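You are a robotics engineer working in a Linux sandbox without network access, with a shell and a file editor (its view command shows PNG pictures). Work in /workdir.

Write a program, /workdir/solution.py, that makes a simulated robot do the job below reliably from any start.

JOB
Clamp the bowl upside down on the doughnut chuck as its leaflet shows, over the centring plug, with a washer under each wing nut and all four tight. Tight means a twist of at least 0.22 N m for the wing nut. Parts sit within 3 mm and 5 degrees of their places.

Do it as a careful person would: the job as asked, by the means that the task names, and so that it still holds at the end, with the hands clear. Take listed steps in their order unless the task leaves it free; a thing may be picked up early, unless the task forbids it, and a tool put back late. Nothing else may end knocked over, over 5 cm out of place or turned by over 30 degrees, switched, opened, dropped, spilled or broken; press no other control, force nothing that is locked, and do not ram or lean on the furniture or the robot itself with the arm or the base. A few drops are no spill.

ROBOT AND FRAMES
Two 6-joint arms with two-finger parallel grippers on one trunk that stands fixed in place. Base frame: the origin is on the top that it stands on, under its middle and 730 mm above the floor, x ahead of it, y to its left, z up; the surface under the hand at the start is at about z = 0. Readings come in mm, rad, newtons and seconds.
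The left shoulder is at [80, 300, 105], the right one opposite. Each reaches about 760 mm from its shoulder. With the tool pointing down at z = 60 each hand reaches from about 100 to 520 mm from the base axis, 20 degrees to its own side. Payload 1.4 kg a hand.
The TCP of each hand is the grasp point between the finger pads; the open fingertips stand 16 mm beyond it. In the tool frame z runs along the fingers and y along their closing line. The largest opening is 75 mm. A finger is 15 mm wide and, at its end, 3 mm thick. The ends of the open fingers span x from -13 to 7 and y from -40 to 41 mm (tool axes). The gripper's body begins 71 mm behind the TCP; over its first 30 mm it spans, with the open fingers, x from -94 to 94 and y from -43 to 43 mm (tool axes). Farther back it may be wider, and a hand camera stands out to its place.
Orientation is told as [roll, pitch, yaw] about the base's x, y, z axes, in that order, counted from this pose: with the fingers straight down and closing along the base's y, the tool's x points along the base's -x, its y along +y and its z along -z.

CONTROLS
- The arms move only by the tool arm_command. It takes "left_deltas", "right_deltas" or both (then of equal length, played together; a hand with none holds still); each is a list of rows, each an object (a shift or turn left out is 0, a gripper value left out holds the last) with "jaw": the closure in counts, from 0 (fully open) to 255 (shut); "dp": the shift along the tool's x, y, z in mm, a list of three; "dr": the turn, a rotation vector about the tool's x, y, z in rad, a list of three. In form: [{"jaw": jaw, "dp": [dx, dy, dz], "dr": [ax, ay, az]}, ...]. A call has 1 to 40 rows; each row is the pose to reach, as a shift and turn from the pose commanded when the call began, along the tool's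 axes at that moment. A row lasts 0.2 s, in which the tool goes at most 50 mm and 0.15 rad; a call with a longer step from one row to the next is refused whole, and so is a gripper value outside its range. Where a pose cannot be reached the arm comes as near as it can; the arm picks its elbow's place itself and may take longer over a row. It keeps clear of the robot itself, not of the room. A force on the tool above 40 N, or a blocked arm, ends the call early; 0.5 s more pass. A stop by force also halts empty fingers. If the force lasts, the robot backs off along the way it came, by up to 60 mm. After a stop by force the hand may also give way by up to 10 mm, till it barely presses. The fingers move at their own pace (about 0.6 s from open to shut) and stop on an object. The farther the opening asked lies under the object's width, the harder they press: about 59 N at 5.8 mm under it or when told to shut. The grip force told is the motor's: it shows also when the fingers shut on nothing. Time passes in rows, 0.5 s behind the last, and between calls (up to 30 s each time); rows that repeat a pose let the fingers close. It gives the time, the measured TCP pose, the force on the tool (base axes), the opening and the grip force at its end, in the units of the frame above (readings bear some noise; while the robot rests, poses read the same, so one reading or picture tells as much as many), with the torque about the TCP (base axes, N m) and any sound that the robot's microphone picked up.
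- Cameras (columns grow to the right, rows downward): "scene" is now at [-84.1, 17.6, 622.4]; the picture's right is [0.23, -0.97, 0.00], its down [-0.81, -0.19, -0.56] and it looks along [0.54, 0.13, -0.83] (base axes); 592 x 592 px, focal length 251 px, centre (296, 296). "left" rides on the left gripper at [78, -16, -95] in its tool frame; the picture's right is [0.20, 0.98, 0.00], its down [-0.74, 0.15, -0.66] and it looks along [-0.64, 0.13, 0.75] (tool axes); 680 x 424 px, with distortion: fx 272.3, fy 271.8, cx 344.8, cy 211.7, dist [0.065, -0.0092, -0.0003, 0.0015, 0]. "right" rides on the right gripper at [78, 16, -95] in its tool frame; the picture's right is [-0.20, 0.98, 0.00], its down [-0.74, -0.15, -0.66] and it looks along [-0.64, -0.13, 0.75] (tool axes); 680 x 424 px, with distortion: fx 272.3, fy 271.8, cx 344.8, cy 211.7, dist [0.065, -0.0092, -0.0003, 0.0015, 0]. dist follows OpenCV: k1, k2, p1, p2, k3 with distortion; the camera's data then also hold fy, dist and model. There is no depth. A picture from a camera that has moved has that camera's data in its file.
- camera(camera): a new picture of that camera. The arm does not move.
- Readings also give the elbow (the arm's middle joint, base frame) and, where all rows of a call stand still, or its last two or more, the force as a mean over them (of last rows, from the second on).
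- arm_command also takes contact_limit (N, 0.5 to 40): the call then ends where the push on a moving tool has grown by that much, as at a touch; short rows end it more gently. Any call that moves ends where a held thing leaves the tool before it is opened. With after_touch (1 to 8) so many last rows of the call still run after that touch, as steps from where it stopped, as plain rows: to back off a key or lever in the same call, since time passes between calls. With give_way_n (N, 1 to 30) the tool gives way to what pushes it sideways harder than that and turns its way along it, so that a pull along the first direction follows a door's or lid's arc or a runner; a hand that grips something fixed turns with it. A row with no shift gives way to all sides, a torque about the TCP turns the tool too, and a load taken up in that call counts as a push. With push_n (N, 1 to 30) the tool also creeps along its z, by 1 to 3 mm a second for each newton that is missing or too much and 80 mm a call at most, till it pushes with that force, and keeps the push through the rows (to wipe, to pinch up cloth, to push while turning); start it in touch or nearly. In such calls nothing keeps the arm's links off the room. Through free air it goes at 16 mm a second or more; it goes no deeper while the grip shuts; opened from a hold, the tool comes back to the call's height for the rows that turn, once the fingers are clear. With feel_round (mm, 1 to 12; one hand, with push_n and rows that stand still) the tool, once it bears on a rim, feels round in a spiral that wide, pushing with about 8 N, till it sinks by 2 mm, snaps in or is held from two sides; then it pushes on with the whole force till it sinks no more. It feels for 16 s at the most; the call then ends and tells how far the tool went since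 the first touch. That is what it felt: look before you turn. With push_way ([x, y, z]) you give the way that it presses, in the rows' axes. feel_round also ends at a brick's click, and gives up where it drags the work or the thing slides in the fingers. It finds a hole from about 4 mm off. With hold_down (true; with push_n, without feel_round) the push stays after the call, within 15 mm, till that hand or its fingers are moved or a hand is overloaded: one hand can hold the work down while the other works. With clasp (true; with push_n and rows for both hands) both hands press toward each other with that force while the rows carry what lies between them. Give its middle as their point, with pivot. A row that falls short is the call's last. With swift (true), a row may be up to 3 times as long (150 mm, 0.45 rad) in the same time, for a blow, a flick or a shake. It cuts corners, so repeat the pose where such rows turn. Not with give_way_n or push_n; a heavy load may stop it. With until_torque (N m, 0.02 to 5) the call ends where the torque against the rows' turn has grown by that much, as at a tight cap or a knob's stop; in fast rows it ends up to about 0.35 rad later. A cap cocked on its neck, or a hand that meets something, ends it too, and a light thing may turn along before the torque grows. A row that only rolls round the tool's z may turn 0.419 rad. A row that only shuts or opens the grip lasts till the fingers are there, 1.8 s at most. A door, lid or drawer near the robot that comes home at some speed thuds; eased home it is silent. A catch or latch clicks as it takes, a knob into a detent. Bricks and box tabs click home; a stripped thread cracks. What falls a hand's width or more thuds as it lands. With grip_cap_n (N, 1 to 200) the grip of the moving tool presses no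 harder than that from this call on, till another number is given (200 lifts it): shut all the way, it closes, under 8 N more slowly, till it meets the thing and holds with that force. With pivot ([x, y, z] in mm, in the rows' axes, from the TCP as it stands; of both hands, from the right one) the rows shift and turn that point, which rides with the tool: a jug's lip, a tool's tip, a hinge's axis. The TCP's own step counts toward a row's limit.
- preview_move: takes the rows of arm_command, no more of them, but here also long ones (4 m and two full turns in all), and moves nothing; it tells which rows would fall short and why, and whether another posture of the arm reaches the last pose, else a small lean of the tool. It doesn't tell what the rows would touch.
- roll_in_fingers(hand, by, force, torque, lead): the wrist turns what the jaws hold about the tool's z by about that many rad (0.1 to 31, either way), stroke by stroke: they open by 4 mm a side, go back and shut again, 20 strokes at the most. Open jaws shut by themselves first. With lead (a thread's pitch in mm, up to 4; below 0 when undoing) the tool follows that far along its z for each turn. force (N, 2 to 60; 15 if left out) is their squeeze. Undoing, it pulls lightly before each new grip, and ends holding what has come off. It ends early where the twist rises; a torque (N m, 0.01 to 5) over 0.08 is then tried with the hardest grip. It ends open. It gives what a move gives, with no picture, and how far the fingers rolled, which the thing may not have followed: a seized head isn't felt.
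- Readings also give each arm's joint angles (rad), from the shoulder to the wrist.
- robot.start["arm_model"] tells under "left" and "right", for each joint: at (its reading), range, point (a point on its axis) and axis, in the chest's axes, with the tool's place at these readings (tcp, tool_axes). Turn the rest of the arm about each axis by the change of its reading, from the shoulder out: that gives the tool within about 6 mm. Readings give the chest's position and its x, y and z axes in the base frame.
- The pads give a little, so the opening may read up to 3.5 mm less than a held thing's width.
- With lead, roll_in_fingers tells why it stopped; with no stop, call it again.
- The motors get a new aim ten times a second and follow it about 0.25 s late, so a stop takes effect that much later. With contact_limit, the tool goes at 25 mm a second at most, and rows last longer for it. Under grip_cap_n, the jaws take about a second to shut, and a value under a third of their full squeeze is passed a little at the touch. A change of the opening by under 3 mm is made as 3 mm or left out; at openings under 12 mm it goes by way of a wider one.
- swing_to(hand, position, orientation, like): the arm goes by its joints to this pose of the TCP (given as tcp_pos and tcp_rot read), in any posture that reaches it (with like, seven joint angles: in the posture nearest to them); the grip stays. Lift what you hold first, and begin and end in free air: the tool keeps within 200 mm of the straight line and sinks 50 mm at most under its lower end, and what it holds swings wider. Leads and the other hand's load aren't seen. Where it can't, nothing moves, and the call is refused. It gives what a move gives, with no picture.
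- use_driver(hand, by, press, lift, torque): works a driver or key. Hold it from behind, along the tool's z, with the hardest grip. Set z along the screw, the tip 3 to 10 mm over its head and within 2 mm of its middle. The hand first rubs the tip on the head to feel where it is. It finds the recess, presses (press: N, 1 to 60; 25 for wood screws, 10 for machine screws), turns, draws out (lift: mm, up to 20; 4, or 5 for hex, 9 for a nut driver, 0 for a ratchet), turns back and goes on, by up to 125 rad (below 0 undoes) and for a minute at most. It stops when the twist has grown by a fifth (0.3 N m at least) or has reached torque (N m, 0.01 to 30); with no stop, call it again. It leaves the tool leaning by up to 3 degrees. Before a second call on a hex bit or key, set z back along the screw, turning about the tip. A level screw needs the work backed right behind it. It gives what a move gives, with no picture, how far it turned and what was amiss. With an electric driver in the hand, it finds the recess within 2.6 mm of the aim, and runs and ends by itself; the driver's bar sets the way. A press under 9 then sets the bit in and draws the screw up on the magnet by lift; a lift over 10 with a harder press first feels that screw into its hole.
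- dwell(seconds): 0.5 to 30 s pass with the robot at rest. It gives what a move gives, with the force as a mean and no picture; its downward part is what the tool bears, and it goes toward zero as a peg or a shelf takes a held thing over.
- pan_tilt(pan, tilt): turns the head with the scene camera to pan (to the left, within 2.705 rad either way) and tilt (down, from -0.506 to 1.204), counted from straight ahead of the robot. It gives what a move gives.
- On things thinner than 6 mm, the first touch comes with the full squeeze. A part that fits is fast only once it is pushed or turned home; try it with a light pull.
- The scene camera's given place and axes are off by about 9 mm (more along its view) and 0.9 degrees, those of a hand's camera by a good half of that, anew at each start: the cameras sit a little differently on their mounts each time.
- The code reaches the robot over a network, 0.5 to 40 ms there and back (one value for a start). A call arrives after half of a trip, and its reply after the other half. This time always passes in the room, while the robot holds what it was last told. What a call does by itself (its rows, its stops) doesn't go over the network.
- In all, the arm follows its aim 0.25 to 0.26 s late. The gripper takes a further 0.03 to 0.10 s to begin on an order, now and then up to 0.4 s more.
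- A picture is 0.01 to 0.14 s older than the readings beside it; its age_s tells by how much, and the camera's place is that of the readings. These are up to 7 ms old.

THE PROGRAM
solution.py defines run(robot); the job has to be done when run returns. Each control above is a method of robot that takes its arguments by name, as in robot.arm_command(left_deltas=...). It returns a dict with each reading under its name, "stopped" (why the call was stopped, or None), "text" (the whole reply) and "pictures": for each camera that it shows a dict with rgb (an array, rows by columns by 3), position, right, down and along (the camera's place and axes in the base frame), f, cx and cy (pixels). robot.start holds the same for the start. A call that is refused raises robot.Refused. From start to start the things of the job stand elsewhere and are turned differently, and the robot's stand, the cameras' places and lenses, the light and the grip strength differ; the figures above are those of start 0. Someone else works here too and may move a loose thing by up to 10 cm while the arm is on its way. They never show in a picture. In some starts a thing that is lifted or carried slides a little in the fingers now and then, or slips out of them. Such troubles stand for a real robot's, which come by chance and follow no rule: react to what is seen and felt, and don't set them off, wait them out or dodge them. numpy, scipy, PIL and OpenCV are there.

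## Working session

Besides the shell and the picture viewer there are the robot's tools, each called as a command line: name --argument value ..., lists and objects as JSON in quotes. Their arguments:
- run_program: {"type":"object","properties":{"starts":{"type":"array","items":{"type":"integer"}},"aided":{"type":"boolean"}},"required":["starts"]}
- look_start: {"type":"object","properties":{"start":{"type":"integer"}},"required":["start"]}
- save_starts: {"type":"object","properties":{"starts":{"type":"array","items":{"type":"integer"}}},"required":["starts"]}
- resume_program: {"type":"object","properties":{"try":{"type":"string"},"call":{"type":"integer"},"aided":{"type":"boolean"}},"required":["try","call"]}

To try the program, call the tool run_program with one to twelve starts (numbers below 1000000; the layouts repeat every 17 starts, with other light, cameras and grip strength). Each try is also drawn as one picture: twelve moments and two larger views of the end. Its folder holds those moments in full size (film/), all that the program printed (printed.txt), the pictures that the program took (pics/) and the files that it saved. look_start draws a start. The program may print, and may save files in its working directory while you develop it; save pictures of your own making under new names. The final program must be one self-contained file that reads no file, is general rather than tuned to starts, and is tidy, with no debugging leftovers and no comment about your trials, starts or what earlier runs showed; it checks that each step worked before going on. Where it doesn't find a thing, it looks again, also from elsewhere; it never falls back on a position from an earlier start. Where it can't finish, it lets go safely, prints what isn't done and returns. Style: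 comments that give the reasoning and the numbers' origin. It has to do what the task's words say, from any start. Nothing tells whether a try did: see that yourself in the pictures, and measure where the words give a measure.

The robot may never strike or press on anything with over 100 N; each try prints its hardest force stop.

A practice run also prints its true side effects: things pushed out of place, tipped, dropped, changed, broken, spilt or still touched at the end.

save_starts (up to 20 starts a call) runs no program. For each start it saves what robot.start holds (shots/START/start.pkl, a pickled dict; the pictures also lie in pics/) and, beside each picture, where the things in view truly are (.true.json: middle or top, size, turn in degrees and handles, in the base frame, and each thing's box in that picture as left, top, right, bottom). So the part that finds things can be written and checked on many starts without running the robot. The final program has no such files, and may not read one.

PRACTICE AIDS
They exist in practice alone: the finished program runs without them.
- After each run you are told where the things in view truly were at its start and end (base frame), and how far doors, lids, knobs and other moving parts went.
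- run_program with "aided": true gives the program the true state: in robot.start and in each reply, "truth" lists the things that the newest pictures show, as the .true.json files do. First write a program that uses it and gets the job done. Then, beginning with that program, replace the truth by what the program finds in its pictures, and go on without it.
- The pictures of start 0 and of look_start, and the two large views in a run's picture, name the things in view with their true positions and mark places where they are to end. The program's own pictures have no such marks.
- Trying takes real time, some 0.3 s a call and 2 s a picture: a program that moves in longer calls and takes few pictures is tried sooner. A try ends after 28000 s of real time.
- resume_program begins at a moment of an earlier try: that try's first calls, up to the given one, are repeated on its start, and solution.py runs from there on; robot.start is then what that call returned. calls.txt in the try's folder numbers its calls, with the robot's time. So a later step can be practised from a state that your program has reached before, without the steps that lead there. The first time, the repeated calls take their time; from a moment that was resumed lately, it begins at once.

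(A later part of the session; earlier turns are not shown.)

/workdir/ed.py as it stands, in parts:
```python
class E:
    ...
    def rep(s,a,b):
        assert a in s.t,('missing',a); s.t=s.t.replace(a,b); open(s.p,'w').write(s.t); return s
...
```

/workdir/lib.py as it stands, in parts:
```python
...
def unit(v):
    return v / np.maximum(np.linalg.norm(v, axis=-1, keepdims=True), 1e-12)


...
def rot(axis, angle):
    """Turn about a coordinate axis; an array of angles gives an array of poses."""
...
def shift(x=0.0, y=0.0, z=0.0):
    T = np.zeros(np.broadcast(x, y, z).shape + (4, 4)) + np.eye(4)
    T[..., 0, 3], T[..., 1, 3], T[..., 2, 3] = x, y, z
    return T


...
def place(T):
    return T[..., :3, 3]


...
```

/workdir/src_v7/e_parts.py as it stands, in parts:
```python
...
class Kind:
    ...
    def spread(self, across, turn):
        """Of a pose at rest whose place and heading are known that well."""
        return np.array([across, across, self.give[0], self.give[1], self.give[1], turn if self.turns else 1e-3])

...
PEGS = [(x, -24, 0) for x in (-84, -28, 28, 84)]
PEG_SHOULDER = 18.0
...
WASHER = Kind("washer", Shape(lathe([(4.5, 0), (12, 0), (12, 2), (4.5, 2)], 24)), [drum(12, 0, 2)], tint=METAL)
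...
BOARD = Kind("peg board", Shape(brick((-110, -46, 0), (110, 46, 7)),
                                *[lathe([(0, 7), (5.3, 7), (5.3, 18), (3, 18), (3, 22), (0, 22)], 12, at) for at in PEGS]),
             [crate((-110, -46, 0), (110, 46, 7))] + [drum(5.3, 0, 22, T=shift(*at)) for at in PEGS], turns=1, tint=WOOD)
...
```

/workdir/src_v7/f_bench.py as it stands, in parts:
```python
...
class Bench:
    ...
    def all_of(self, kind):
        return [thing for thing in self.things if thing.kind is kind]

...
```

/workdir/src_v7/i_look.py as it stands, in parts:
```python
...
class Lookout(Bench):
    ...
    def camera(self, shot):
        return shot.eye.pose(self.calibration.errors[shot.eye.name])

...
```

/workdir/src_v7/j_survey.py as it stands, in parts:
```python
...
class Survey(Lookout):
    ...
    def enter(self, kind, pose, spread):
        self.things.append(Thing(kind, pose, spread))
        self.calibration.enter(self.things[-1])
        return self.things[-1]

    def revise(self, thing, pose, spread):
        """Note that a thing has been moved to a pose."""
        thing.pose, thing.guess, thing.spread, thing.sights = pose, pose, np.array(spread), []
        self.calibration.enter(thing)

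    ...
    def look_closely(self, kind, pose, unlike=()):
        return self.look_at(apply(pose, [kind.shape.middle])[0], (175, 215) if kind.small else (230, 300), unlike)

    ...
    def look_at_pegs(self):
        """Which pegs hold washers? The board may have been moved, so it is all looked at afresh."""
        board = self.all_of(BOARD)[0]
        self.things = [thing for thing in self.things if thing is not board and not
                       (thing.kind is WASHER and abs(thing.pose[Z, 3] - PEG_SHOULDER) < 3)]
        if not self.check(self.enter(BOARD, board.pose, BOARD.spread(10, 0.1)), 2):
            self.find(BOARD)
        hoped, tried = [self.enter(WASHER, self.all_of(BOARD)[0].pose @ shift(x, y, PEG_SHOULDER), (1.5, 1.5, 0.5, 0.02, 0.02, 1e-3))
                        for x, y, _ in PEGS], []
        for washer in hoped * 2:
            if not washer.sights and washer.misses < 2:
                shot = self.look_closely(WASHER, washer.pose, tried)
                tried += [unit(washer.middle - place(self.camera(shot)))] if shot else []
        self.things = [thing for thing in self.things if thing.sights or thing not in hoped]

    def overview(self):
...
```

View /workdir/runs/072_start73/film.png

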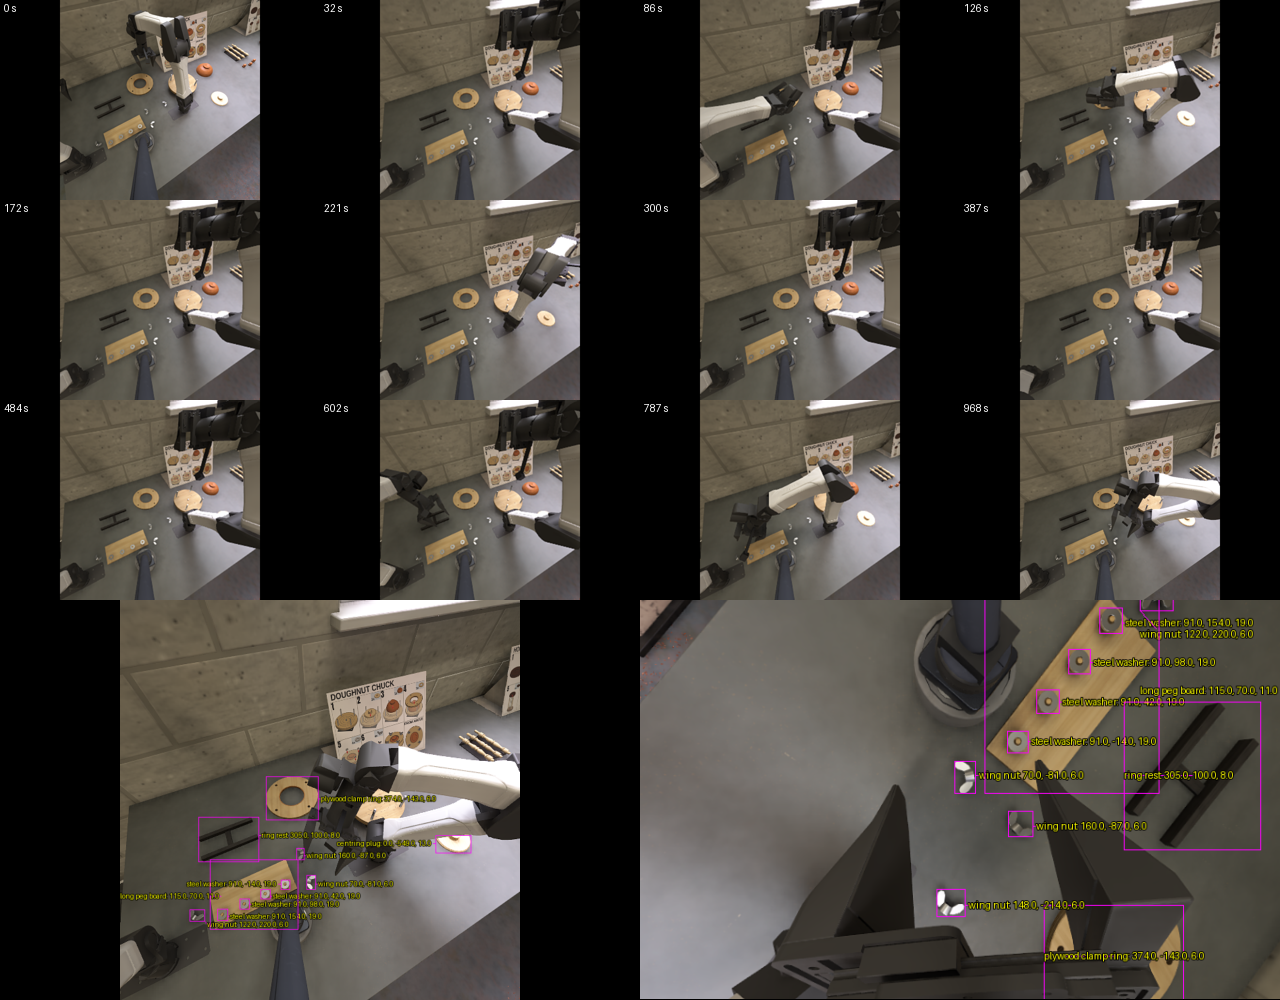

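```bash
cd /workdir; cat > /tmp/e.py <<'EOF'
from ed import E
e=E('src/j_survey.py')
e.rep('''        hoped, tried = [self.enter(WASHER, self.all_of(BOARD)[0].pose @ shift(x, y, PEG_SHOULDER), (1.5, 1.5, 0.5, 0.02, 0.02, 1e-3))
                        for x, y, _ in PEGS], []
        for washer in hoped * 2:
            if not washer.sights and washer.misses < 2:
                shot = self.look_closely(WASHER, washer.pose, tried)
                tried += [unit(washer.middle - place(self.camera(shot)))] if shot else []
        self.things = [thing for thing in self.things if thing.sights or thing not in hoped]
''','''        for _ in range(2):
            board, tried = self.all_of(BOARD)[0], []
            hoped = [self.enter(WASHER, board.pose @ shift(x, y, PEG_SHOULDER), (1.5, 1.5, 0.5, 0.02, 0.02, 1e-3)) for x, y, _ in PEGS]
            for washer in hoped * 2:
                if not washer.sights and washer.misses < 2:
                    shot = self.look_closely(WASHER, washer.pose, tried)
                    tried += [unit(washer.middle - place(self.camera(shot)))] if shot else []
            self.things = [thing for thing in self.things if thing.sights or thing not in hoped]
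            if any(washer.sights for washer in hoped) or board not in self.things:
                return
            # The pegs hardly show against the wood, so the board may have been taken the wrong way round.
            self.revise(board, board.pose @ rot(Z, np.pi), BOARD.spread(2, 0.02))
''')
EOF
PYTHONPATH=. python3 /tmp/e.py; python3 build.py; cat src/f_bench.py src/i_look.py; sed -n 1,60p src/e_parts.py
```

```text
# ---------------------------------------------------------------- the bench and the ways over it

TOP = crate((-2000, -2000, -100), (2000, 2000, 0))
FLOORS = {BOARD: 7.0, CHUCK: CHUCK_TOP, RING: RING_THICKNESS}  # level tops that something may fall on
HEAD_POST = [drum(55, 0, 75), crate((-160, -45, 0), (32, 45, 720))]
# An arm as boxes on its links: foot, upper arm, forearm, then motor, body, fingers and camera of the hand.
ARM_BOXES = [(0, (-45, -45, -105), (55, 45, 35)), (1, (-45, -45, 0), (45, 45, 310)), (2, (-100, -40, -40), (0, 40, 290)), (6, (-78, -36, -260), (-10, 36, -86)),
             (6, (-96, -62, -86), (8, 62, -48)), (6, (-60, -48, -48), (6, 48, 17)), (6, (0, -32, -122), (102, 32, -78))]


class Thing:
    """A thing for as long as nothing moves it: its pose as fitted, and what was expected of that."""

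    def __init__(self, kind, pose, spread):
        self.kind, self.pose, self.guess, self.spread = kind, pose, pose, np.array(spread, float)
        self.sights = []   # the directions from which a hand's camera has seen it
        self.misses = 0    # pictures in a row that should have shown it and did not
        self.done = False  # it is where the job wants it

    @property
    def middle(self):
        return apply(self.pose, [self.kind.shape.middle])[0]

    def obstacles(self):
        return [(to_local @ inv(self.pose), half, bore) for to_local, half, bore in self.kind.solids]


def parked(arm):
    return np.abs(arm.q - PARKED).max() < 0.15


def balls_of(kind, hold):
    """Balls in the tool's frame that fill a held thing."""
    radius = 3.0 if kind.small else 6.0
    cells = np.unique(np.round(kind.shape.corners / radius / 1.5), axis=0, return_index=True)[1]
    corners = kind.shape.corners[cells]
    inward = np.clip(kind.shape.middle - corners, -radius, radius)
    return np.c_[apply(hold, corners + inward * [0.5, 0.5, 1]), np.full(len(corners), radius)]


class Bench:
    """Where things are thought to be, and moves that keep clear of them."""

    def __init__(self, robot):
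        self.arms = {side: Arm(robot, side) for side in SHOULDER}
        self.arms["left"].other, self.arms["right"].other = self.arms["right"], self.arms["left"]
        self.things = []
        self.rng = np.random.default_rng(0)

    def all_of(self, kind):
        return [thing for thing in self.things if thing.kind is kind]

    def number(self, arm):
        return list(self.arms).index(arm.side)

    def walls(self):
        """The leaflet leans on the wall with one corner, and the chuck is fixed square to that wall."""
        if not (self.all_of(LEAFLET) and self.all_of(CHUCK)):
            return []
        leaflet, chuck = (level(self.all_of(kind)[0].pose) for kind in (LEAFLET, CHUCK))
        askew = np.clip(wrap(heading(chuck[:3, X]) - heading(leaflet[:3, X]), np.pi / 2), -0.25, 0.25)
        return [crate((-2000, 96 + 210 * abs(np.sin(askew)), 0), (2000, 1000, 2000), leaflet @ rot(Z, askew))]

    def floor_under(self, point):
        """The height of what a loose thing there would rest on."""
        tops = [0.0]
        for thing in self.things:
            top = thing.pose[Z, 3] + FLOORS.get(thing.kind, np.inf)
            if top < point[Z] + 4 and distance_to(thing.obstacles()[:1], np.array([[*point[:2], top - 1]]))[0] < 0:
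                tops.append(top)
        return max(tops)

    def obstacles(self, arm=None, but=None, top=True):
        """All that is in the way; for an arm, also the other one, which is parked while it works."""
        found = [TOP] * top + HEAD_POST + self.walls()
        if arm:
            found += [crate(low, high, arm.other.links(PARKED)[link]) for link, low, high in ARM_BOXES]
        return found + [o for thing in self.things if thing is not but for o in thing.obstacles()]

    def clearance(self, arm, q, opening, obstacles, load=None):
        centres, radii = arm_balls(arm.side, arm.links(q), opening, load)
        # The arm knows where its own foot is, so a third of the margin will do there.
        return np.minimum((distance_to(obstacles, centres) - radii).min(axis=-1), 3 * own_clearance(arm.side, q, opening))

    def travel(self, arm, goal, opening=None, margin=22.0):
        """Go to a posture by a free way. The other arm is parked first."""
        if np.isnan(goal).any():
            raise Setback(f"out of the {arm.side} arm's reach")
        if arm.adrift:
            arm.rest()
        if goal is not PARKED:
            self.park(arm.other)
        if opening is not None and own_clearance(arm.side, np.array([arm.q, goal]), OPEN).min() < 15:
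            # Beside its own foot the hand has to be slim, so the fingers close before it goes and open after.
            arm.open(min(opening, arm.opening))
            self.travel(arm, goal, margin=margin)
            return arm.open(opening)
        obstacles = self.obstacles(arm)
        load = None if arm.held is None else balls_of(arm.held, arm.hold)
        width = max(arm.width, opening or 0)
        ends = np.array([arm.q, goal])
        room = self.clearance(arm, ends, width, obstacles, load)

        def free(way):
            # An end may lie closer to something than the margin; the way then has to gain room from it.
            from_ends = np.linalg.norm(way[:, None] - ends, axis=2)
            needed = np.minimum(margin, (room - 1 + 40 * from_ends).min(axis=1))
            return self.clearance(arm, way, width, obstacles, load) > needed

        # Loose things may have been moved, so a long way leads over them: with the upper arm drawn back.
        corners = [arm.q, goal]
        tips = place(forward(arm.side, ends))
        if np.linalg.norm(tips[0] - tips[1]) > 90:
            high = np.clip(ends + np.outer(np.clip(170 - tips[:, Z], 0, 130) / 400, [0, -1, 0, 1, 0, 0]),
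                           LOWEST + 0.06, HIGHEST - 0.06)
            corners[1:1] = high[free(high)]
        way = [arm.q] + [q for a, b in zip(corners, corners[1:]) for q in connect(a, b, free, self.rng)[1:]]
        arm.follow(way[1:], opening=opening, pace=1.0 if arm.held is None else 0.6)
        # Near the stretched arm the controller settles on other joint angles, so it is the hand that is checked.
        if (np.abs(gap(*forward(arm.side, np.array([arm.q, goal])))) > np.repeat([20, 0.08], 3)).any():
            arm.rest()
            raise Setback(f"the {arm.side} arm has not arrived")

    def park(self, arm):
        if not parked(arm):
            self.travel(arm, PARKED, margin=30)

    def viewpoints(self, arm, target, distance, margin):
        """Postures from which the hand's camera has a free view of a point, with their lines of sight."""
        n, rng = 3000, self.rng
        # The fingers fill the picture's lower half, so the point has to show in the upper one.
        u, v = rng.uniform(-0.65, 0.65, n), rng.uniform(0.25, 0.5, n)
        ray = rot(Z, rng.uniform(-np.pi, np.pi, n)) @ rot(X, np.pi - rng.uniform(0, 60, n) * DEG)
        camera = (shift(*target) @ ray @ shift(z=-rng.uniform(*distance, n)) @ rot(Z, rng.uniform(-np.pi, np.pi, n))
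                  @ rot(X, -v) @ rot(Y, -u))
        q = arm.posture(camera @ inv(arm.mount))
        good = np.flatnonzero((room_left(q) > 0.08) & (q[:, 1] > -0.9) & (q[:, 2] < 2.6))[:300]
        q, eye, sight, obstacles = q[good], place(camera[good]), ray[good, :3, Z], self.obstacles(arm)
        line = np.linspace(eye, target - 65 * sight, 15)
        good = (self.clearance(arm, q, OPEN, obstacles) > margin) & (distance_to(obstacles, line).min(axis=0) > 0)
        return q[good], sight[good]


# ---------------------------------------------------------------- looking for things

# robot: its own parts that are in the way; fits: of the things that were sighted in the picture
Shot = collections.namedtuple("Shot", "eye view robot fits")
LIMBS = [(link, Shape(brick(low, high))) for link, low, high in ARM_BOXES]
MAST = Shape(rod(55, 0, 75, 12), rod(30, 75, 450, 8))


class Lookout(Bench):
    """Takes pictures, finds things in them, and keeps the calibration up to date."""

    def __init__(self, robot):
        super().__init__(robot)
        self.robot = robot
        self.calibration = Calibration(self.arms)

    def shoot(self, arm=None):
        name = arm.side if arm else "scene"
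        return self.develop(self.robot.camera(camera=name)["pictures"][name], arm)

    def develop(self, picture, arm):
        shot = Shot(Eye(picture, arm), View.of(picture), [], {})
        if arm:
            self.sight_fingers(shot, arm)
            tool = inv(shot.eye.on_tool(arm.errors))
            shot.robot.append((hand_shape(arm.width), tool))
            if arm.held is not None:
                shot.robot.append((arm.held.shape, tool @ arm.hold))
        back = inv(self.camera(shot))
        shot.robot.append((MAST, back))
        for other in self.arms.values():
            if other is not arm:
                shot.robot.extend((shape, back @ other.links(other.q)[link]) for link, shape in LIMBS)
        return shot

    def sight_fingers(self, shot, arm):
        """The fingers in the picture tell how the camera sits on the hand. A few sightings are enough."""
        count = sum(thing is None and eye.name == arm.side for eye, thing, *_ in self.calibration.sightings)
        if arm.held is None and count < 8:
            kind = fingers(arm.width)
            guess, spread = self.calibration.expect(shot.eye, kind, np.eye(4), on_tool=True)
            fit = shot.view.locate(kind, [guess], spread, [(Shape(PALM), guess)], self.rng)
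            if fit and fit.support > 0.5:
                self.calibration.add(shot.eye, kind, None, fit)
                self.calibration.adjust()

    def camera(self, shot):
        return shot.eye.pose(self.calibration.errors[shot.eye.name])

    def blockers(self, shot, but=None):
        back = inv(self.camera(shot))
        # The ring rocks on the bowl. Taken a little low, it cannot seem to hide what lies on it.
        low = shift(z=-6 * (but is None or but.kind.small))
        return shot.robot + [(thing.kind.shape, back @ (low @ thing.pose if thing.kind is RING else thing.pose))
                             for thing in self.things if thing is not but]

    def tinted(self, shot, kind, T):
        """Does the surface differ from the bench around it as this kind's does?"""
        a, b, c = apply(T, kind.shape.triangles[kind.shape.facing(place(inv(T)))]).swapaxes(0, 1)
        area = np.linalg.norm(np.cross(b - a, c - a), axis=1)
        inside = self.rng.choice((a + b + c) / 3, 60, p=area / area.sum())
        around = apply(T, 1.35 * kind.shape.radius * rot(Z, np.arange(40))[:, :3, X])
        colours = []
        for points in (inside, around):
            columns, rows = shot.view.project(points[shot.view.shows(points)]).astype(int).T
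            if not len(rows):
                return False
            colours.append(np.median(shot.view.lab[rows, columns], axis=0))
        return (colours[0] - colours[1]) @ kind.tint[0] > kind.tint[1]

    def scan(self, shot, kind, floor=0.0, count=6):
        """Likely places of a kind on a level surface, each as a list of poses, from matching its plan as seen from above."""
        camera, view = self.camera(shot), shot.view
        scale = 1.2 * (camera[Z, 3] - floor) / view.focal[0]
        x, y = np.meshgrid(*[np.arange(-230, 231) * scale + at for at in place(camera)[:2] + 130 * scale * camera[:2, Z]])
        height = floor + {CHUCK: CHUCK_TOP, BOWL: 5}.get(kind, kind.rests[0][Z, 3] + kind.shape.middle[Z] * (kind is not NUT))
        points = apply(inv(camera), np.dstack([x, y, np.full(x.shape, height)]))
        above = View(cv2.remap(view.lab, view.project(points).astype(np.float32), None, cv2.INTER_LINEAR), (1, 1), (0, 0))
        above.grain = view.grain
        free = view.in_sight(points[1::3, 1::3], self.blockers(shot))
        above.tensor[..., 1:] *= cv2.resize(cv2.erode(free.astype(np.uint8), None), x.shape)[..., None]
        poses = [T @ rest for rest in kind.rests for T in kind.headings(2 if kind is RING else max(0.07, 2.5 * scale / kind.shape.radius))]
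        scores = []
        for T in poses:
            points, along, weights = kind.shape.outline(apply(inv(T), [(10, 10, 1e4)])[0], T[Z, :3], 70)
            normals = np.cross(along @ T[:3, :3].T, UP)[:, :2]
            scores.append(above.match(230 + apply(T, points)[:, :2] / scale, normals, weights, np.array([230, 230])))
        score = functools.reduce(np.maximum, scores).copy()
        for _ in range(count):
            column, row = cv2.minMaxLoc(score)[3]
            cv2.circle(score, (column, row), int(0.7 * kind.shape.radius / scale), 0, -1)
            # Seen aslant, a nut is little like its plan, so the next best poses nearby are offered too.
            near = np.hypot(x - x[row, column], y - y[row, column]) < (9 * scale if kind is NUT else 0.1)
            around = np.array([plane[near] for plane in scores])
            best = np.argsort(-around.max(axis=1))[:16 if kind is NUT else 1]
            at = around[best].argmax(axis=1)
            yield shift(x[near][at], y[near][at], floor) @ np.array(poses)[best]

    def scan_for_leaflet(self, shot, count=6):
        """It has no plan to speak of, so its face is tried all over the bench, in strides of 90 mm."""
        def faces_camera(T):
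            return place(inv(T @ SHEET))[Z] > 150  # seen edge-on, it would match any straight line

        back, view, options = inv(self.camera(shot)), shot.view, []
        for x, y, yaw in itertools.product(range(200, 1000, 90), range(-720, 721, 90), np.arange(-180, 60, 6) * DEG):
            T = back @ shift(x, y) @ rot(Z, yaw)
            if faces_camera(T) and view.shows(apply(T, [LEAFLET.shape.middle]))[0]:
                _, pixels, normals, weights, shown = view.trace(LEAFLET.shape, T, [], 80)
                _, score, _, at = cv2.minMaxLoc(view.match(pixels, normals, weights, np.array([14, 14])))
                middle = apply(T, [LEAFLET.shape.middle])
                slide = view.motion(middle, place(T))[0, :, :3] @ back[:3, :2]
                pose = shift(*np.linalg.solve(slide, np.subtract(at, 14))) @ inv(back) @ T
                options.append((score * shown * faces_camera(back @ pose), pose))
        return [pose[None] for _, pose in sorted(options, key=lambda o: -o[0])[:count]]

    def spot(self, shot, kind, floor=0.0, count=6):
        """Things of a kind that a picture shows and that are not known yet, as fits, the best first."""
        back, blockers, fits = inv(self.camera(shot)), self.blockers(shot), []
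        spread = turned(back) @ np.diag(kind.spread(15 if kind is LEAFLET else 4, 0.08) ** 2) @ turned(back).T
        for poses in self.scan_for_leaflet(shot) if kind is LEAFLET else self.scan(shot, kind, floor, count):
            # The plan says little about the turn of what stands tall.
            if kind is CHUCK or (kind is NUT and tilt_of(poses[0]) < 0.5):
                poses = np.r_[poses[0] @ kind.headings(0.2), poses[1:]]
            fit = shot.view.locate(kind, back @ poses, spread + Calibration.floor(shot.eye, kind, back @ poses[0]), blockers, self.rng,
                                   4 if kind is NUT else 2)
            if fit and fit.shown > 0.4 and (kind.tint is None or self.tinted(shot, kind, fit.pose)):
                fits.append(fit)
        return sorted(fits, key=lambda fit: -fit.merit)


# ---------------------------------------------------------------- the things of the job

FLAT = (0.3, 0.004)  # spread of height and tilt for what lies flat on the top


class Kind:
    """What a thing looks like and how much room it takes, in its own frame (z up from its foot)."""

    def __init__(self, name, shape, solids=(), turns=0, rests=(np.eye(4),), give=FLAT, tint=None):
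        self.name, self.shape, self.solids = name, shape, solids
        self.turns = turns  # how often it looks the same in a full turn; 0 for a round thing
        self.rests = rests  # the poses in which it is found ...
        self.give = give    # ... and their spread in height and tilt
        self.tint = tint    # weights of L, a and b, and the least that it differs from the bench by them
        self.small = shape.radius < 30

    def spread(self, across, turn):
        """Of a pose at rest whose place and heading are known that well."""
        return np.array([across, across, self.give[0], self.give[1], self.give[1], turn if self.turns else 1e-3])

    def headings(self, step):
        """Turns about the upright that give each look once, so many rad apart."""
        return rot(Z, np.arange(0, 2 * np.pi / self.turns - 1e-6, step) if self.turns else np.zeros(1))


WOOD, METAL = ((0, 0, 1), 12), ((0, -1, 0), -8)  # yellower than the bench; hardly redder
# All measures were taken from pictures of the hand cameras.
CHUCK_TOP, STUD_TOP, RING_SEAT, RING_THICKNESS, WASHER_THICKNESS = 48.0, 104.5, 80.0, 12.0, 2.0
STUDS = [(80 * np.cos(a), 80 * np.sin(a), 0) for a in np.arange(45, 360, 90) * DEG]  # in order round the chuck
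PEGS = [(x, -24, 0) for x in (-84, -28, 28, 84)]
PEG_SHOULDER = 18.0
WING = [(7.6, 1.5), (12, 3.1), (16.8, 8.1), (18.4, 11.5), (19.4, 15.1), (17.9, 18.6), (14.1, 19.6), (10, 16.6), (6.4, 10)]
WING_TIP = 15.0  # height of the nut's widest place
PITCH = 1.25     # M8


CHUCK = Kind("chuck",
             Shape(rod(94.8, 30.3, CHUCK_TOP, 48), rod(4.6, CHUCK_TOP, 58.3, 12),
                   *[lathe([(0, CHUCK_TOP), (3.8, CHUCK_TOP), (3.8, STUD_TOP - 0.7), (3.1, STUD_TOP), (0, STUD_TOP)], 12, at)
                     for at in STUDS]),
             [drum(95, 0, CHUCK_TOP)] + [drum(4, 0, STUD_TOP, T=shift(*at)) for at in STUDS], turns=4, tint=WOOD)
PLUG = Kind("plug", Shape(lathe([(0, 0), (54.3, 0), (54.3, 3.5), (51.4, 8.5), (15.8, 6.5), (15.8, 23), (0, 23)], 36), crease=0.9),
            [drum(53.5, 0, 8), drum(15.5, 0, 25)], tint=((1, 0, 1), 15))
BOWL = Kind("bowl", Shape(lathe([(0, 0), (61.5, 0), (60.5, 10), (57.5, 20), (52.2, 29), (44.5, 37), (32.5, 43), (22.6, 44),
                                 (24.5, 56), (0, 56)], 36)),
            [drum(61.5, 0, 18), drum(56, 0, 29), drum(48, 0, 37), drum(38, 0, 43), drum(24.5, 0, 56)],
            tint=((0, 1, 0), 12))
# The ring's holes and its cork lining count only as lines on its top.
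RING = Kind("ring", Shape(lathe([(47, 0), (95, 0), (95, 12), (47, 12)], 48), lathe([(44.4, 4), (47, 4), (47, 12), (44, 12)], 32),
                          *[rod(4.5, 11, 12.02, 12, at) for at in STUDS]),
            [drum(95, 0, RING_THICKNESS, bore=44.5)], turns=4, rests=[shift(z=8)], give=(7, 0.09), tint=WOOD)
WASHER = Kind("washer", Shape(lathe([(4.5, 0), (12, 0), (12, 2), (4.5, 2)], 24)), [drum(12, 0, 2)], tint=METAL)
NUT = Kind("wing nut", Shape(lathe([(4.5, 0), (8, 0), (6.4, 10.2), (4.5, 10.2)], 16),
                             *[capped([[(way * x, way * y, z) for x, z in WING] for y in (1.3, -1.3)]) for way in (1, -1)], glossy=True),
           [drum(8, 0, 10), crate((-19.3, -1.3, 4), (19.3, 1.3, 19.5))], turns=2,
           rests=[shift(z=z) @ rot(X, tilt * DEG) @ shift(z=-10)  # lying, leaning on an edge, standing
                  for z, tilt in ((6.3, 96), (6.3, -96), (13, 122), (13, -122), (10, 0))],
           give=(3, 0.2), tint=METAL)
```

```bash
cd /workdir; cat src/g_sight.py src/h_calib.py; cat dev_nuts.py
```

```text
# ---------------------------------------------------------------- fitting shapes to a picture

class Fit(collections.namedtuple("Fit", "pose support shown slope miss")):
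    """support: the share of the outline in sight that lies on edges; shown: the share in sight;
    slope and miss: the least-squares equations that the edges give for a step from this pose."""

    @property
    def merit(self):
        return self.support * min(1, 0.45 + self.shown)


class View:
    """One picture. All poses here are in its camera's frame."""

    def __init__(self, lab, focal, centre, distortion=(0, 0, 0, 0, 0), up=-UP):
        self.up = up
        self.lab, self.focal, self.centre, self.distortion = lab, np.array(focal), np.array(centre), distortion
        self.size = np.array(lab.shape[1::-1])
        slopes = [cv2.Sobel(lab, -1, 1 - k, k, scale=1 / 8) for k in (0, 1)]
        xx, xy, yy = [(slopes[i] * slopes[j]).sum(2) for i, j in ((0, 0), (0, 1), (1, 1))]
        self.tensor = np.dstack([xx + yy + 1e-6, xx - yy, 2 * xy])
        # Most of a picture is plain, so the median slope is its grain; an edge has to stand out from that.
        self.grain = max(1.0, 2.5 * float(np.sqrt(np.median(xx + yy))))

    @classmethod
    def of(cls, picture):
        lab = cv2.cvtColor(picture["rgb"].astype(np.float32) / 255, cv2.COLOR_RGB2Lab)
        return cls(cv2.GaussianBlur(lab, (0, 0), 0.6) * np.float32([1, 1.5, 1.5]),
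                   (picture["f"], picture.get("fy", picture["f"])), (picture["cx"], picture["cy"]),
                   picture.get("dist", (0, 0, 0, 0, 0)), camera_pose(picture)[Z, :3])

    def project(self, points):
        x, y = np.moveaxis(points[..., :2] / np.maximum(points[..., 2:], 1), -1, 0)
        k1, k2, p1, p2, k3 = self.distortion
        r = np.minimum(x * x + y * y, 3.5)  # beyond the picture's corners the polynomial folds back
        gain = 1 + r * (k1 + r * (k2 + r * k3))
        return self.centre + self.focal * np.stack([x * gain + 2 * p1 * x * y + p2 * (r + 2 * x * x),
                                                    y * gain + 2 * p2 * x * y + p1 * (r + 2 * y * y)], axis=-1)

    def shows(self, points, border=3):
        pixels = self.project(points)
        return (points[..., Z] > 20) & (pixels > border).all(-1) & (pixels < self.size - 1 - border).all(-1)

    def in_sight(self, points, blockers, border=3):
        """Which points show and are not hidden by one of the blockers, each a shape and its pose."""
        seen = self.shows(points, border)
        for shape, pose in blockers:
            back = inv(pose)
            seen[seen] = ~shape.hides(place(back), apply(back, points[seen]))
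        return seen

    def motion(self, points, origin):
        """Pixels that points move per step [shift, turn about origin] of their body."""
        moves = np.concatenate([np.broadcast_to(np.eye(3), (len(points), 3, 3)),
                                np.cross(np.eye(3), (points - origin)[:, None])], axis=1)
        return (self.project(points[:, None] + 1e-3 * moves) - self.project(points)[:, None]).swapaxes(1, 2) * 1e3

    def trace(self, shape, pose, blockers, count):
        """The edges in sight: points, pixels, normals in the picture, weights, and the share in sight."""
        points, along, weights = shape.outline(place(inv(pose)), self.up @ pose[:3, :3], count)
        points, along = apply(pose, points), along @ pose[:3, :3].T
        seen = self.in_sight(points, blockers)
        points, pixels = points[seen], self.project(points[seen])
        normals = unit(self.project(points + 0.1 * along[seen]) - pixels)[:, ::-1] * [1, -1]
        return points, pixels, normals, weights[seen], seen.sum() / max(len(seen), 1)

    def agreement(self, tensor, cos, sin):
        """0 to 1: is there an edge whose normal's doubled angle has this cosine and sine?"""
        total = tensor[..., 0]
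        aligned = np.maximum((tensor[..., 1] * cos + tensor[..., 2] * sin) / total, 0)
        return total / (total + self.grain ** 2) * aligned ** 2

    def responses(self):
        """For eight directions: is such an edge within a pixel or two? Busy places count less."""
        maps = [cv2.blur(cv2.dilate(self.agreement(self.tensor, float(np.cos(a)), float(np.sin(a))), None), (3, 3))
                for a in np.arange(8) * np.pi / 4]
        return np.array(maps) - cv2.blur(np.mean(maps, axis=0), (15, 15))

    def match(self, pixels, normals, weights, reach):
        """How well an outline agrees with the picture at each shift of up to reach = (columns, rows)."""
        total, span = np.zeros(2 * reach[::-1] + 1, np.float32), 2 * reach + 1
        directions = np.round(heading(normals) * 8 / np.pi).astype(int) % 8
        corners = np.round(pixels).astype(int) - reach
        lows, highs = np.maximum(corners, 0), np.minimum(corners + span, self.size)
        for k, weight, (x, y), (x0, y0), (x1, y1) in zip(directions, weights.tolist(), corners, lows, highs):
            total[y0 - y:y1 - y, x0 - x:x1 - x] += weight * self.responses[k, y0:y1, x0:x1]
        return total / weights.sum()

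    def edges(self, pixels, normals, reach):
        """Along each normal: the distance to the likeliest edge within reach, and how clear it is."""
        steps = np.arange(-reach - 1, reach + 1.01, 0.5)
        lines = pixels[:, None] + steps[:, None] * normals[:, None]
        profile = sum(cv2.remap(self.lab, (lines + t * normals[:, None, ::-1] * [1, -1]).astype(np.float32), None,
                                cv2.INTER_CUBIC, borderMode=cv2.BORDER_REPLICATE) for t in (-1.2, 0, 1.2))
        slope = np.linalg.norm(profile[:, 2:] - profile[:, :-2], axis=2)
        before, here, after, steps = slope[:, :-2], slope[:, 1:-1], slope[:, 2:], steps[2:-2]
        merit = ((here > before) & (here >= after)) * np.sqrt(here) * np.exp(-(steps / reach) ** 2)
        best = np.arange(len(pixels)), merit.argmax(1)
        offsets = steps[best[1]] + np.clip(0.25 * (after - before)[best] / np.maximum((2 * here - before - after)[best], 1e-6), -0.5, 0.5)
        tensor = cv2.remap(self.tensor, (pixels + offsets[:, None] * normals)[:, None].astype(np.float32), None,
                           cv2.INTER_LINEAR, borderMode=cv2.BORDER_REPLICATE)[:, 0]
        doubled = 2 * heading(normals)
        return offsets, (merit[best] > 0) * self.agreement(tensor, np.cos(doubled), np.sin(doubled))

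    def refine(self, kind, pose, guess, spread, blockers):
        """Draw a pose on to the edges near it. The guess, with its covariance, holds what they leave open."""
        prior = np.linalg.inv(spread)
        for reach in (5, 4, 3, 3, 2, 2, 2):
            points, pixels, normals, weights, shown = self.trace(kind.shape, pose, blockers, 200)
            if len(points) < 12:
                return None
            offsets, clear = self.edges(pixels, normals, reach)
            J = (normals[:, None] @ self.motion(points, place(pose)))[:, 0]
            if not kind.turns:
                J[:, 3:] -= np.outer(J[:, 3:] @ pose[:3, Z], pose[:3, Z])
            # Edges are good to about half a pixel, but points closer than 3 pixels repeat each other.
            density = min(1.0, np.median(np.linalg.norm(pixels[:, None] - pixels, axis=2)) / 90)
            step = np.zeros(6)
            for _ in range(4):
                w = density * weights * clear / 0.5 ** 2 / (1 + ((offsets - J @ step) / (0.3 * reach)) ** 2)
                step = np.linalg.solve(J.T * w @ J + prior, J.T * w @ offsets + prior @ gap(pose, guess))
            pose, offsets = moved(pose, step), offsets - J @ step
        support = np.average(clear * np.exp(-0.5 * offsets ** 2), weights=weights)
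        slope, miss = np.split(np.linalg.qr(np.c_[J, offsets] * np.sqrt(w)[:, None], mode="r")[:6], [6], axis=1)
        return Fit(pose, support, shown, slope, miss[:, 0])

    def locate(self, kind, guesses, spread, blockers, rng, tries=4):
        """The best fit near one of the guesses, or None if too little of the thing can be in sight."""
        root, options = np.linalg.cholesky(spread), []
        for guess in guesses:
            corners = apply(guess, kind.shape.corners[::len(kind.shape.corners) // 30 + 1])
            corners = corners[self.shows(corners, border=-40)]
            if not len(corners):
                continue
            # Sliding the outline covers 16 pixels either way. What else is open takes random poses.
            moves = self.motion(corners, place(guess))
            slide = moves.mean(0)
            sizes = np.linalg.svd((moves @ root).reshape(-1, 6), compute_uv=False) / np.sqrt(len(corners))
            count = int(min(300, np.maximum(sizes / [5, 5, 0.8, 0.8, 0.8, 0.8][:len(sizes)], 1).prod()))
            across = slide @ spread @ slide.T + np.eye(2)
            reach = np.minimum(3.5 * np.sqrt(np.diag(across)), 16).astype(int)
            for step in np.vstack([np.zeros(6), rng.normal(0, 1.2, (count - 1, 6)) @ root.T]):
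                _, pixels, normals, weights, shown = self.trace(kind.shape, moved(guess, step), blockers, 90)
                if shown > 0.18 and len(pixels) > 10:
                    _, score, _, at = cv2.minMaxLoc(self.match(pixels, normals, weights, reach))
                    step = step + spread @ slide.T @ np.linalg.solve(across, at - reach)
                    options.append((score * min(1, 0.5 + shown), moved(guess, step), guess))
        fits = []
        for _, pose, guess in sorted(options, key=lambda o: -o[0])[:tries]:
            fit = self.refine(kind, pose, guess, spread, blockers)
            if fit is not None:
                doubt = np.sum(np.linalg.solve(root, gap(guess, fit.pose)) ** 2)
                fits.append((fit.merit - 0.003 * doubt, fit, guess))
        if not fits:
            return None
        _, fit, guess = max(fits, key=lambda f: f[0])
        axis = fit.pose[:3, Z]
        if kind is RING and axis @ spread[3:, 3:] @ axis > 0.04 ** 2:
            turn = self.turn_of_holes(fit.pose, blockers)
            if turn is None:
                return fit._replace(slope=fit.slope @ block_diag(np.eye(3), np.eye(3) - np.outer(axis, axis)))
            pose = fit.pose @ rot(Z, turn)
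            return self.refine(kind, pose, guess @ rot(Z, heading((inv(guess) @ pose)[:3, X])), spread, blockers)
        return fit

    def turn_of_holes(self, pose, blockers):
        """The holes are too little of the ring's outline to lead a fit, but they are dark: how far off are they?"""
        points = apply(pose @ rot(Z, np.arange(360) * DEG), [STUDS[0] + RING_THICKNESS * UP])[:, 0]
        light = cv2.remap(self.lab[..., 0], self.project(points)[None].astype(np.float32), None, cv2.INTER_LINEAR)[0]
        dark = (1 - light / (median_filter(light, 21, mode="wrap") + 1)) * self.in_sight(points, blockers)
        dark = np.sort(uniform_filter(dark, 5, mode="wrap").reshape(4, 90), axis=0)[-2:].mean(axis=0)
        return wrap(np.argmax(dark) * DEG, np.pi / 2) if dark.max() > 0.17 else None


# ---------------------------------------------------------------- calibration

ABOUT_Z = 3 + Z
HEAD_SPREAD = np.r_[5, 5, 13, np.full(3, 0.01)]  # the scene camera sits about 9 mm and 0.9 degrees off


def turned(T):
    """Takes steps from the axes of T to those it is given in."""
    return np.kron(np.eye(2), T[:3, :3])


def camera_pose(picture):
    T = shift(*picture["position"])
    T[:3, :3] = Rotation.from_matrix(np.c_[picture["right"], picture["down"], picture["along"]]).as_matrix()
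    return T


class Eye:
    """Where a camera was for one picture, as a function of the errors that are being fitted."""

    def __init__(self, picture, arm=None):
        self.told, self.name = camera_pose(picture), arm.side if arm else "scene"
        if arm:
            self.q, self.slack, self.mount = arm.q, arm.slack, arm.mount

    def on_tool(self, errors):
        return self.mount @ nudge(errors[..., MOUNT])

    def pose(self, errors):
        if self.name == "scene":
            return self.told @ nudge(errors)
        return true_tool(self.name, errors, self.q, self.slack) @ self.on_tool(errors)


def with_slopes(function, errors):
    """A pose that depends on the errors, and its steps per error along its own axes."""
    poses = function(errors + 1e-5 * np.eye(len(errors) + 1, len(errors), -1))
    return poses[0], step_of(inv(poses[0]) @ poses[1:]).T / 1e-5


class Calibration:
    """Fits the errors of both arms and of all cameras, and the places of things, to all sightings.

    The hands truly lie centimetres from where they are read, but always by the same rule, so a
    thing seen from many postures tells that rule. A sighting's thing is None for the fingers.
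    """

    def __init__(self, arms):
        self.errors = {"left": arms["left"].errors, "right": arms["right"].errors, "scene": np.zeros(6)}
        n = len(ARM_GUESS)
        self.spans = {"left": slice(0, n), "right": slice(n, 2 * n), "scene": slice(2 * n, 2 * n + 6)}
        self.sightings = []
        self.spread = np.diag(np.r_[ARM_SPREAD, ARM_SPREAD, HEAD_SPREAD] ** 2)

    def enter(self, thing):
        """Begin a thing's record, or begin it anew."""
        if thing not in self.spans:
            self.spans[thing] = slice(len(self.spread), len(self.spread) + 6)
            self.spread = np.pad(self.spread, (0, 6))
        span = self.spans[thing]
        self.spread[span] = self.spread[:, span] = 0
        self.spread[span, span] = np.diag(thing.spread ** 2)
        self.sightings = [sighting for sighting in self.sightings if sighting[1] is not thing]

    def doubt(self, thing, *axes):
        """How far a thing may be off along these axes (mm) or about them (rad)."""
        return np.sqrt(np.diag(self.spread)[self.spans[thing]][list(axes)].sum())

    def camera(self, eye, on_tool=False):
        return with_slopes(eye.on_tool if on_tool else eye.pose, self.errors[eye.name])

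    def relative(self, eye, camera, pose, thing):
        """A pose in the camera's frame, and its steps per unknown."""
        T, slopes = inv(camera[0]) @ pose, camera[1]
        J = np.zeros((6, len(self.spread)))
        J[:, self.spans[eye.name]] = -slopes
        J[:3, self.spans[eye.name]] += np.cross(place(T), slopes[3:].T).T
        if thing is not None:
            J[:, self.spans[thing]] = turned(camera[0]).T
        return T, J

    @staticmethod
    def floor(eye, kind, T):
        """What no fit explains: play in the arm, and edges that blur by a quarter of a pixel."""
        sight, blur = place(T), 0.25 / 270 * np.linalg.norm(place(T)) / kind.shape.radius
        play = 1.5 if eye.name == "scene" else 0.2 + 0.0007 * np.linalg.norm(sight)
        return block_diag(play ** 2 * np.eye(3) + blur ** 2 * np.outer(sight, sight), (0.002 + 1.5 * blur) ** 2 * np.eye(3))

    def expect(self, eye, kind, pose, thing=None, on_tool=False):
        """Where a thing should show in a picture, with the covariance."""
        T, J = self.relative(eye, self.camera(eye, on_tool), pose, thing)
        return T, J @ self.spread @ J.T + self.floor(eye, kind, T)

    def add(self, eye, kind, thing, fit):
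        whiten = np.linalg.inv(np.linalg.cholesky(np.eye(6) + fit.slope @ self.floor(eye, kind, fit.pose) @ fit.slope.T))
        self.sightings.append((eye, thing, fit.pose, whiten @ fit.slope, whiten @ fit.miss))

    def adjust(self, rounds=2):
        things = [key for key in self.spans if isinstance(key, Thing)]
        prior = np.concatenate([ARM_SPREAD, ARM_SPREAD, HEAD_SPREAD] + [thing.spread for thing in things]) ** -2.0
        for count in range(rounds):
            pull = np.concatenate([ARM_GUESS - self.errors["left"], ARM_GUESS - self.errors["right"], -self.errors["scene"]]
                                  + [gap(thing.pose, thing.guess) for thing in things])
            camera = functools.lru_cache(None)(self.camera)
            slopes, misses = [], []
            for eye, thing, seen, slope, miss in self.sightings:
                T, J = self.relative(eye, camera(eye, thing is None), thing.pose if thing else np.eye(4), thing)
                slopes.append(slope @ J)
                misses.append(miss - slope @ gap(seen, T))
            J, misses, step = np.vstack(slopes), np.concatenate(misses), None
            for _ in range(4):
                # A sighting that the others contradict loses its say.
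                w = 1.0 if step is None else np.repeat(1 / (1 + ((misses - J @ step).reshape(-1, 6) ** 2).sum(1) / 16), 6)
                normal = J.T * w @ J + np.diag(prior)
                step = np.linalg.solve(normal, J.T * w @ misses + prior * pull)
            for name, errors in self.errors.items():
                errors += step[self.spans[name]]
            for thing in things:
                thing.pose = moved(thing.pose, step[self.spans[thing]])
        self.spread = np.linalg.inv(normal)
import sys; sys.path.insert(0,'/workdir')
from harness import *
def run(robot): go(Worker(hook(robot)))
```

run_program --starts '[73,50]'

```text
start 73: the program ran to its end; ended at 2747 s after 1617 calls; force stops 0; side effects: none; picture: runs/073_start73/film.png
truly, at the start (base frame, mm): centring plug middle [0.0, -549.0, 13.0], turned 157.0 degrees; turned bowl middle [241.0, -631.0, 28.0], turned -84.0 degrees; plywood clamp ring middle [374.0, -143.0, 6.0], turned 162.0 degrees; steel washer middle [91.0, 154.0, 19.0], turned -90.0 degrees; steel washer middle [91.0, 98.0, 19.0], turned -90.0 degrees; steel washer middle [91.0, 42.0, 19.0], turned -90.0 degrees; steel washer middle [91.0, -14.0, 19.0], turned -90.0 degrees; wing nut middle [122.0, 220.0, 6.0], turned 45.0 degrees; wing nut middle [70.0, -81.0, 6.0], turned -41.0 degrees; wing nut middle [160.0, -87.0, 6.0], turned 170.0 degrees; wing nut middle [148.0, -214.0, 6.0], turned -180.0 degrees; ring rest middle [305.0, 100.0, 8.0], turned -90.0 degrees; chuck leaflet middle [470.0, -564.0, 133.0], turned -92.0 degrees; long peg board middle [115.0, 70.0, 11.0], turned -90.0 degrees
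truly, at the end (base frame, mm): turned bowl middle [206.0, -385.0, 76.0], turned -54.0 degrees; plywood clamp ring middle [206.0, -385.0, 86.0], turned -180.0 degrees; steel washer middle [262.0, -442.0, 93.0], turned 149.0 degrees; steel washer middle [149.0, -329.0, 93.0], turned -121.0 degrees; steel washer middle [262.0, -329.0, 93.0], turned 76.0 degrees; wing nut middle [262.0, -328.0, 104.0], turned -65.0 degrees; wing nut middle [262.0, -442.0, 104.0], turned -166.0 degrees; wing nut middle [148.0, -328.0, 104.0], turned -145.0 degrees; chuck leaflet middle [470.0, -564.0, 133.0], turned -92.0 degrees; ring rest middle [305.0, 100.0, 8.0], turned -90.0 degrees
6 -385.85   63.48]
106 SETBACK the right arm stopped short (stopped in row 4 (right hand): the held thing left the tool; 
117 lose plug [ 205.98 -385.3    63.35]
117 lose plug [ 205.98 -385.3    63.35]
147 seated plug [-0.68 -0.28 47.93] tilt 0.5 None
171 seated bowl [-0.62 -1.22 48.47] tilt 0.0 None
192 seated ring [-0.56 -0.98 79.93] tilt 0.1 None
215 seated washer [57.16 56.84 90.87] tilt 0.5 None
233 seated washer [-57.36  57.    90.47] tilt 1.4 None
262 seated washer [-56.9  -56.27  92.65] tilt 1.1 None
283 seated washer [ 55.93 -56.8   93.48] tilt 0.4 None
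885 MARK shove robot 1758s
907 shove 0 92 False yaw -134 -> 134 seen 0 None
958 MARK shove robot 1844s
972 shove 0 14 False yaw 142 -> 119 seen 1 None
1008 MARK shove robot 1913s
1023 shove 0 18 False yaw 118 -> 100 seen 0 None
1060 MARK shove robot 1982s
1076 shove 0 18 False yaw 112 -> 94 seen 0 None
1160 MARK shove robot 2123s
1181 shove 0 80 False yaw 43 -> -61 seen 1 None
1219 MARK shove robot 2200s
1236 shove 0 18 False yaw -62 -> -80 seen 0 None
1388 MARK shove robot 2433s
1411 SETBACK the left arm stopped short (out of reach)
1414 shove 0 15 False yaw -124 -> -140 seen 0 None
1449 MARK shove robot 2514s
1464 shove 0 68 False yaw -148 -> 144 seen 1 None
1500 MARK shove robot 2585s
1516 shove 0 18 False yaw 144 -> 123 seen 1 None
1551 MARK shove robot 2657s
1564 shove 0 11 False yaw 123 -> 112 seen 0 None
1602 MARK shove robot 2728s
1602 SETBACK no hand can turn the wing nut on
1604 MARK shove robot 2732s
1604 SETBACK no hand can turn the wing nut on
1606 MARK shove robot 2735s
1606 SETBACK no hand can turn the wing nut on
1608 MARK shove robot 2737s
1608 SETBACK no hand can turn the wing nut on
1610 MARK shove robot 2740s
1610 SETBACK no hand can turn the wing nut on
1612 MARK shove robot 2742s
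1612 SETBACK no hand can turn the wing nut on
1614 MARK shove robot 2744s
1614 SETBACK no hand can turn the wing nut on
1616 MARK shove robot 2747s
1616 SETBACK no hand can turn the wing nut on
1616 FAILED 11 tightening the wing nuts Traceback (most recent call last):
  File "/workdir/harness.py", line 112, in go
    try: j.persist(*step)
         ~~~~~~~~~^^^^^^^
  File "/workdir/lib.py", line 2495, in persist
    return step(*arguments)
  File "/workdir/lib.py", line 2467, in tighten
    angle, tight = self.persist(self.pull_up, at)
                   ~~~~~~~~~~~~^^^^^^^^^^^^^^^^^^
  File "/workdir/lib.py", line 2500, in persist
    raise Defeat(reason)
lib.Defeat: no hand can turn the wing nut on

start 50: the program ran to its end; ended at 610 s after 174 calls; force stops 0; side effects: none; picture: runs/073_start50/film.png
truly, at the start (base frame, mm): centring plug middle [96.0, -453.0, 13.0], turned -72.0 degrees; turned bowl middle [352.0, -608.0, 28.0], turned -104.0 degrees; plywood clamp ring middle [594.0, -106.0, 6.0], turned 54.0 degrees; steel washer middle [204.0, 122.0, 19.0], turned -129.0 degrees; steel washer middle [169.0, 79.0, 19.0], turned -129.0 degrees; steel washer middle [134.0, 35.0, 19.0], turned -129.0 degrees; steel washer middle [98.0, -9.0, 19.0], turned -129.0 degrees; wing nut middle [301.0, -113.0, 6.0], turned -53.0 degrees; wing nut middle [92.0, -159.0, 6.0], turned -110.0 degrees; wing nut middle [203.0, -180.0, 6.0], turned -163.0 degrees; wing nut middle [344.0, -249.0, 6.0], turned 90.0 degrees; chuck leaflet middle [566.0, -519.0, 133.0], turned -91.0 degrees; ring rest middle [565.0, 91.0, 8.0], turned -107.0 degrees; long peg board middle [170.0, 42.0, 11.0], turned -129.0 degrees
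truly, at the end (base frame, mm): centring plug middle [305.0, -385.0, 61.0], turned 77.0 degrees; turned bowl middle [305.0, -386.0, 76.0], turned -90.0 degrees; plywood clamp ring middle [544.0, -111.0, 6.0], turned 55.0 degrees; steel washer middle [204.0, 122.0, 19.0], turned -129.0 degrees; steel washer middle [169.0, 79.0, 19.0], turned -129.0 degrees; steel washer middle [134.0, 35.0, 19.0], turned -129.0 degrees; steel washer middle [98.0, -9.0, 19.0], turned -129.0 degrees; wing nut middle [301.0, -113.0, 6.0], turned -53.0 degrees; wing nut middle [92.0, -159.0, 6.0], turned -110.0 degrees; wing nut middle [203.0, -180.0, 6.0], turned -163.0 degrees; wing nut middle [344.0, -249.0, 6.0], turned 90.0 degrees; chuck leaflet middle [566.0, -519.0, 133.0], turned -91.0 degrees
45 lose plug [ 303.83 -384.21   63.77]
45 lose plug [ 303.83 -384.21   63.77]
90 SETBACK the plug lies badly in the fingers
118 seated plug [ 0.57  0.11 47.3 ] tilt 0.2 None
140 seated bowl [ 0.19 -0.54 48.33] tilt 0.1 None
152 lose ring [ 593.9  -106.23    4.64]
152 SETBACK the ring is not where it was
162 SETBACK no way to bring the ring to its place
164 SETBACK no way to bring the ring to its place
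166 SETBACK no way to bring the ring to its place
168 SETBACK no way to bring the ring to its place
170 SETBACK no way to bring the ring to its place
172 SETBACK no way to bring the ring to its place
174 SETBACK no way to bring the ring to its place
174 FAILED 5 fitting the ring Traceback (most recent call last):
  File "/workdir/harness.py", line 112, in go
    try: j.persist(*step)
         ~~~~~~~~~^^^^^^^
  File "/workdir/lib.py", line 2500, in persist
    raise Defeat(reason)
lib.Defeat: no way to bring the ring to its place
```

```bash
cd /workdir; awk '$1>=140' runs/073_start50/log.txt | cut -c1-170 | head -60; ls runs/073_start50/st | tail -30 | tr '\n' ' '
```

```text
140 look right chuck 0.78 leafl 0.71 bowl 0.86 | miss
140 seated bowl [ 0.19 -0.54 48.33] tilt 0.1 None
140 MARK next 5 after fitting the bowl robot 380s cpu 2s
140 plan right ring [ 543.36 -153.01   20.25] lean 5 w 49.8 -> None
140 close look ring [ 594.87 -106.13   -1.09]
142 look right ring  0.45 ring 0.85 | miss
144 look right ring  0.53 | miss ring
144 close look ring [ 593.95 -106.39   -1.31]
146 look right ring  0.56 | miss ring
146 close look ring [ 593.87 -106.3    -1.39]
148 look right ring  0.70 | miss ring
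148 close look ring [ 593.86 -106.29   -1.41]
150 look right ring  0.56 | miss ring
150 close look ring [ 593.85 -106.23   -1.36]
152 lose ring [ 593.9  -106.23    4.64]
152 look right ring  0.57 | miss
152 SETBACK the ring is not where it was
154 close look ring [ 303.49 -384.74   87.77]
156 look right leafl 0.57 bowl 0.63 | miss ring
156 close look ring [ 303.49 -384.74   87.77]
158 look right leafl 0.59 bowl 0.70 | miss ring
158 close look ring [ 303.49 -384.74   87.77]
160 look right leafl 0.66 bowl 0.86 ring 0.55 | miss
160 close look ring [ 302.28 -384.56   36.21]
162 look right chuck 0.73 ring  0.54 bowl 0.76 ring 0.60 wing  0.63 | miss
162 SETBACK no way to bring the ring to its place
164 SETBACK no way to bring the ring to its place
166 SETBACK no way to bring the ring to its place
168 SETBACK no way to bring the ring to its place
170 SETBACK no way to bring the ring to its place
172 SETBACK no way to bring the ring to its place
174 SETBACK no way to bring the ring to its place
174 FAILED 5 fitting the ring Traceback (most recent call last):
  File "/workdir/harness.py", line 112, in go
    try: j.persist(*step)
         ~~~~~~~~~^^^^^^^
  File "/workdir/lib.py", line 2500, in persist
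    raise Defeat(reason)
lib.Defeat: no way to bring the ring to its place
0146.jpg 0146.pic 0146.pkl 0148.jpg 0148.pic 0148.pkl 0150.jpg 0150.pic 0150.pkl 0152.jpg 0152.pic 0152.pkl 0156.jpg 0156.pic 0156.pkl 0158.jpg 0158.pic 0158.pkl 0160.jpg 0160.pic 0160.pkl 0162.jpg 0162.pic 0162.pkl fail.pkl mark118.pkl mark140.pkl mark23.pkl mark39.pkl mark6.pkl 
```

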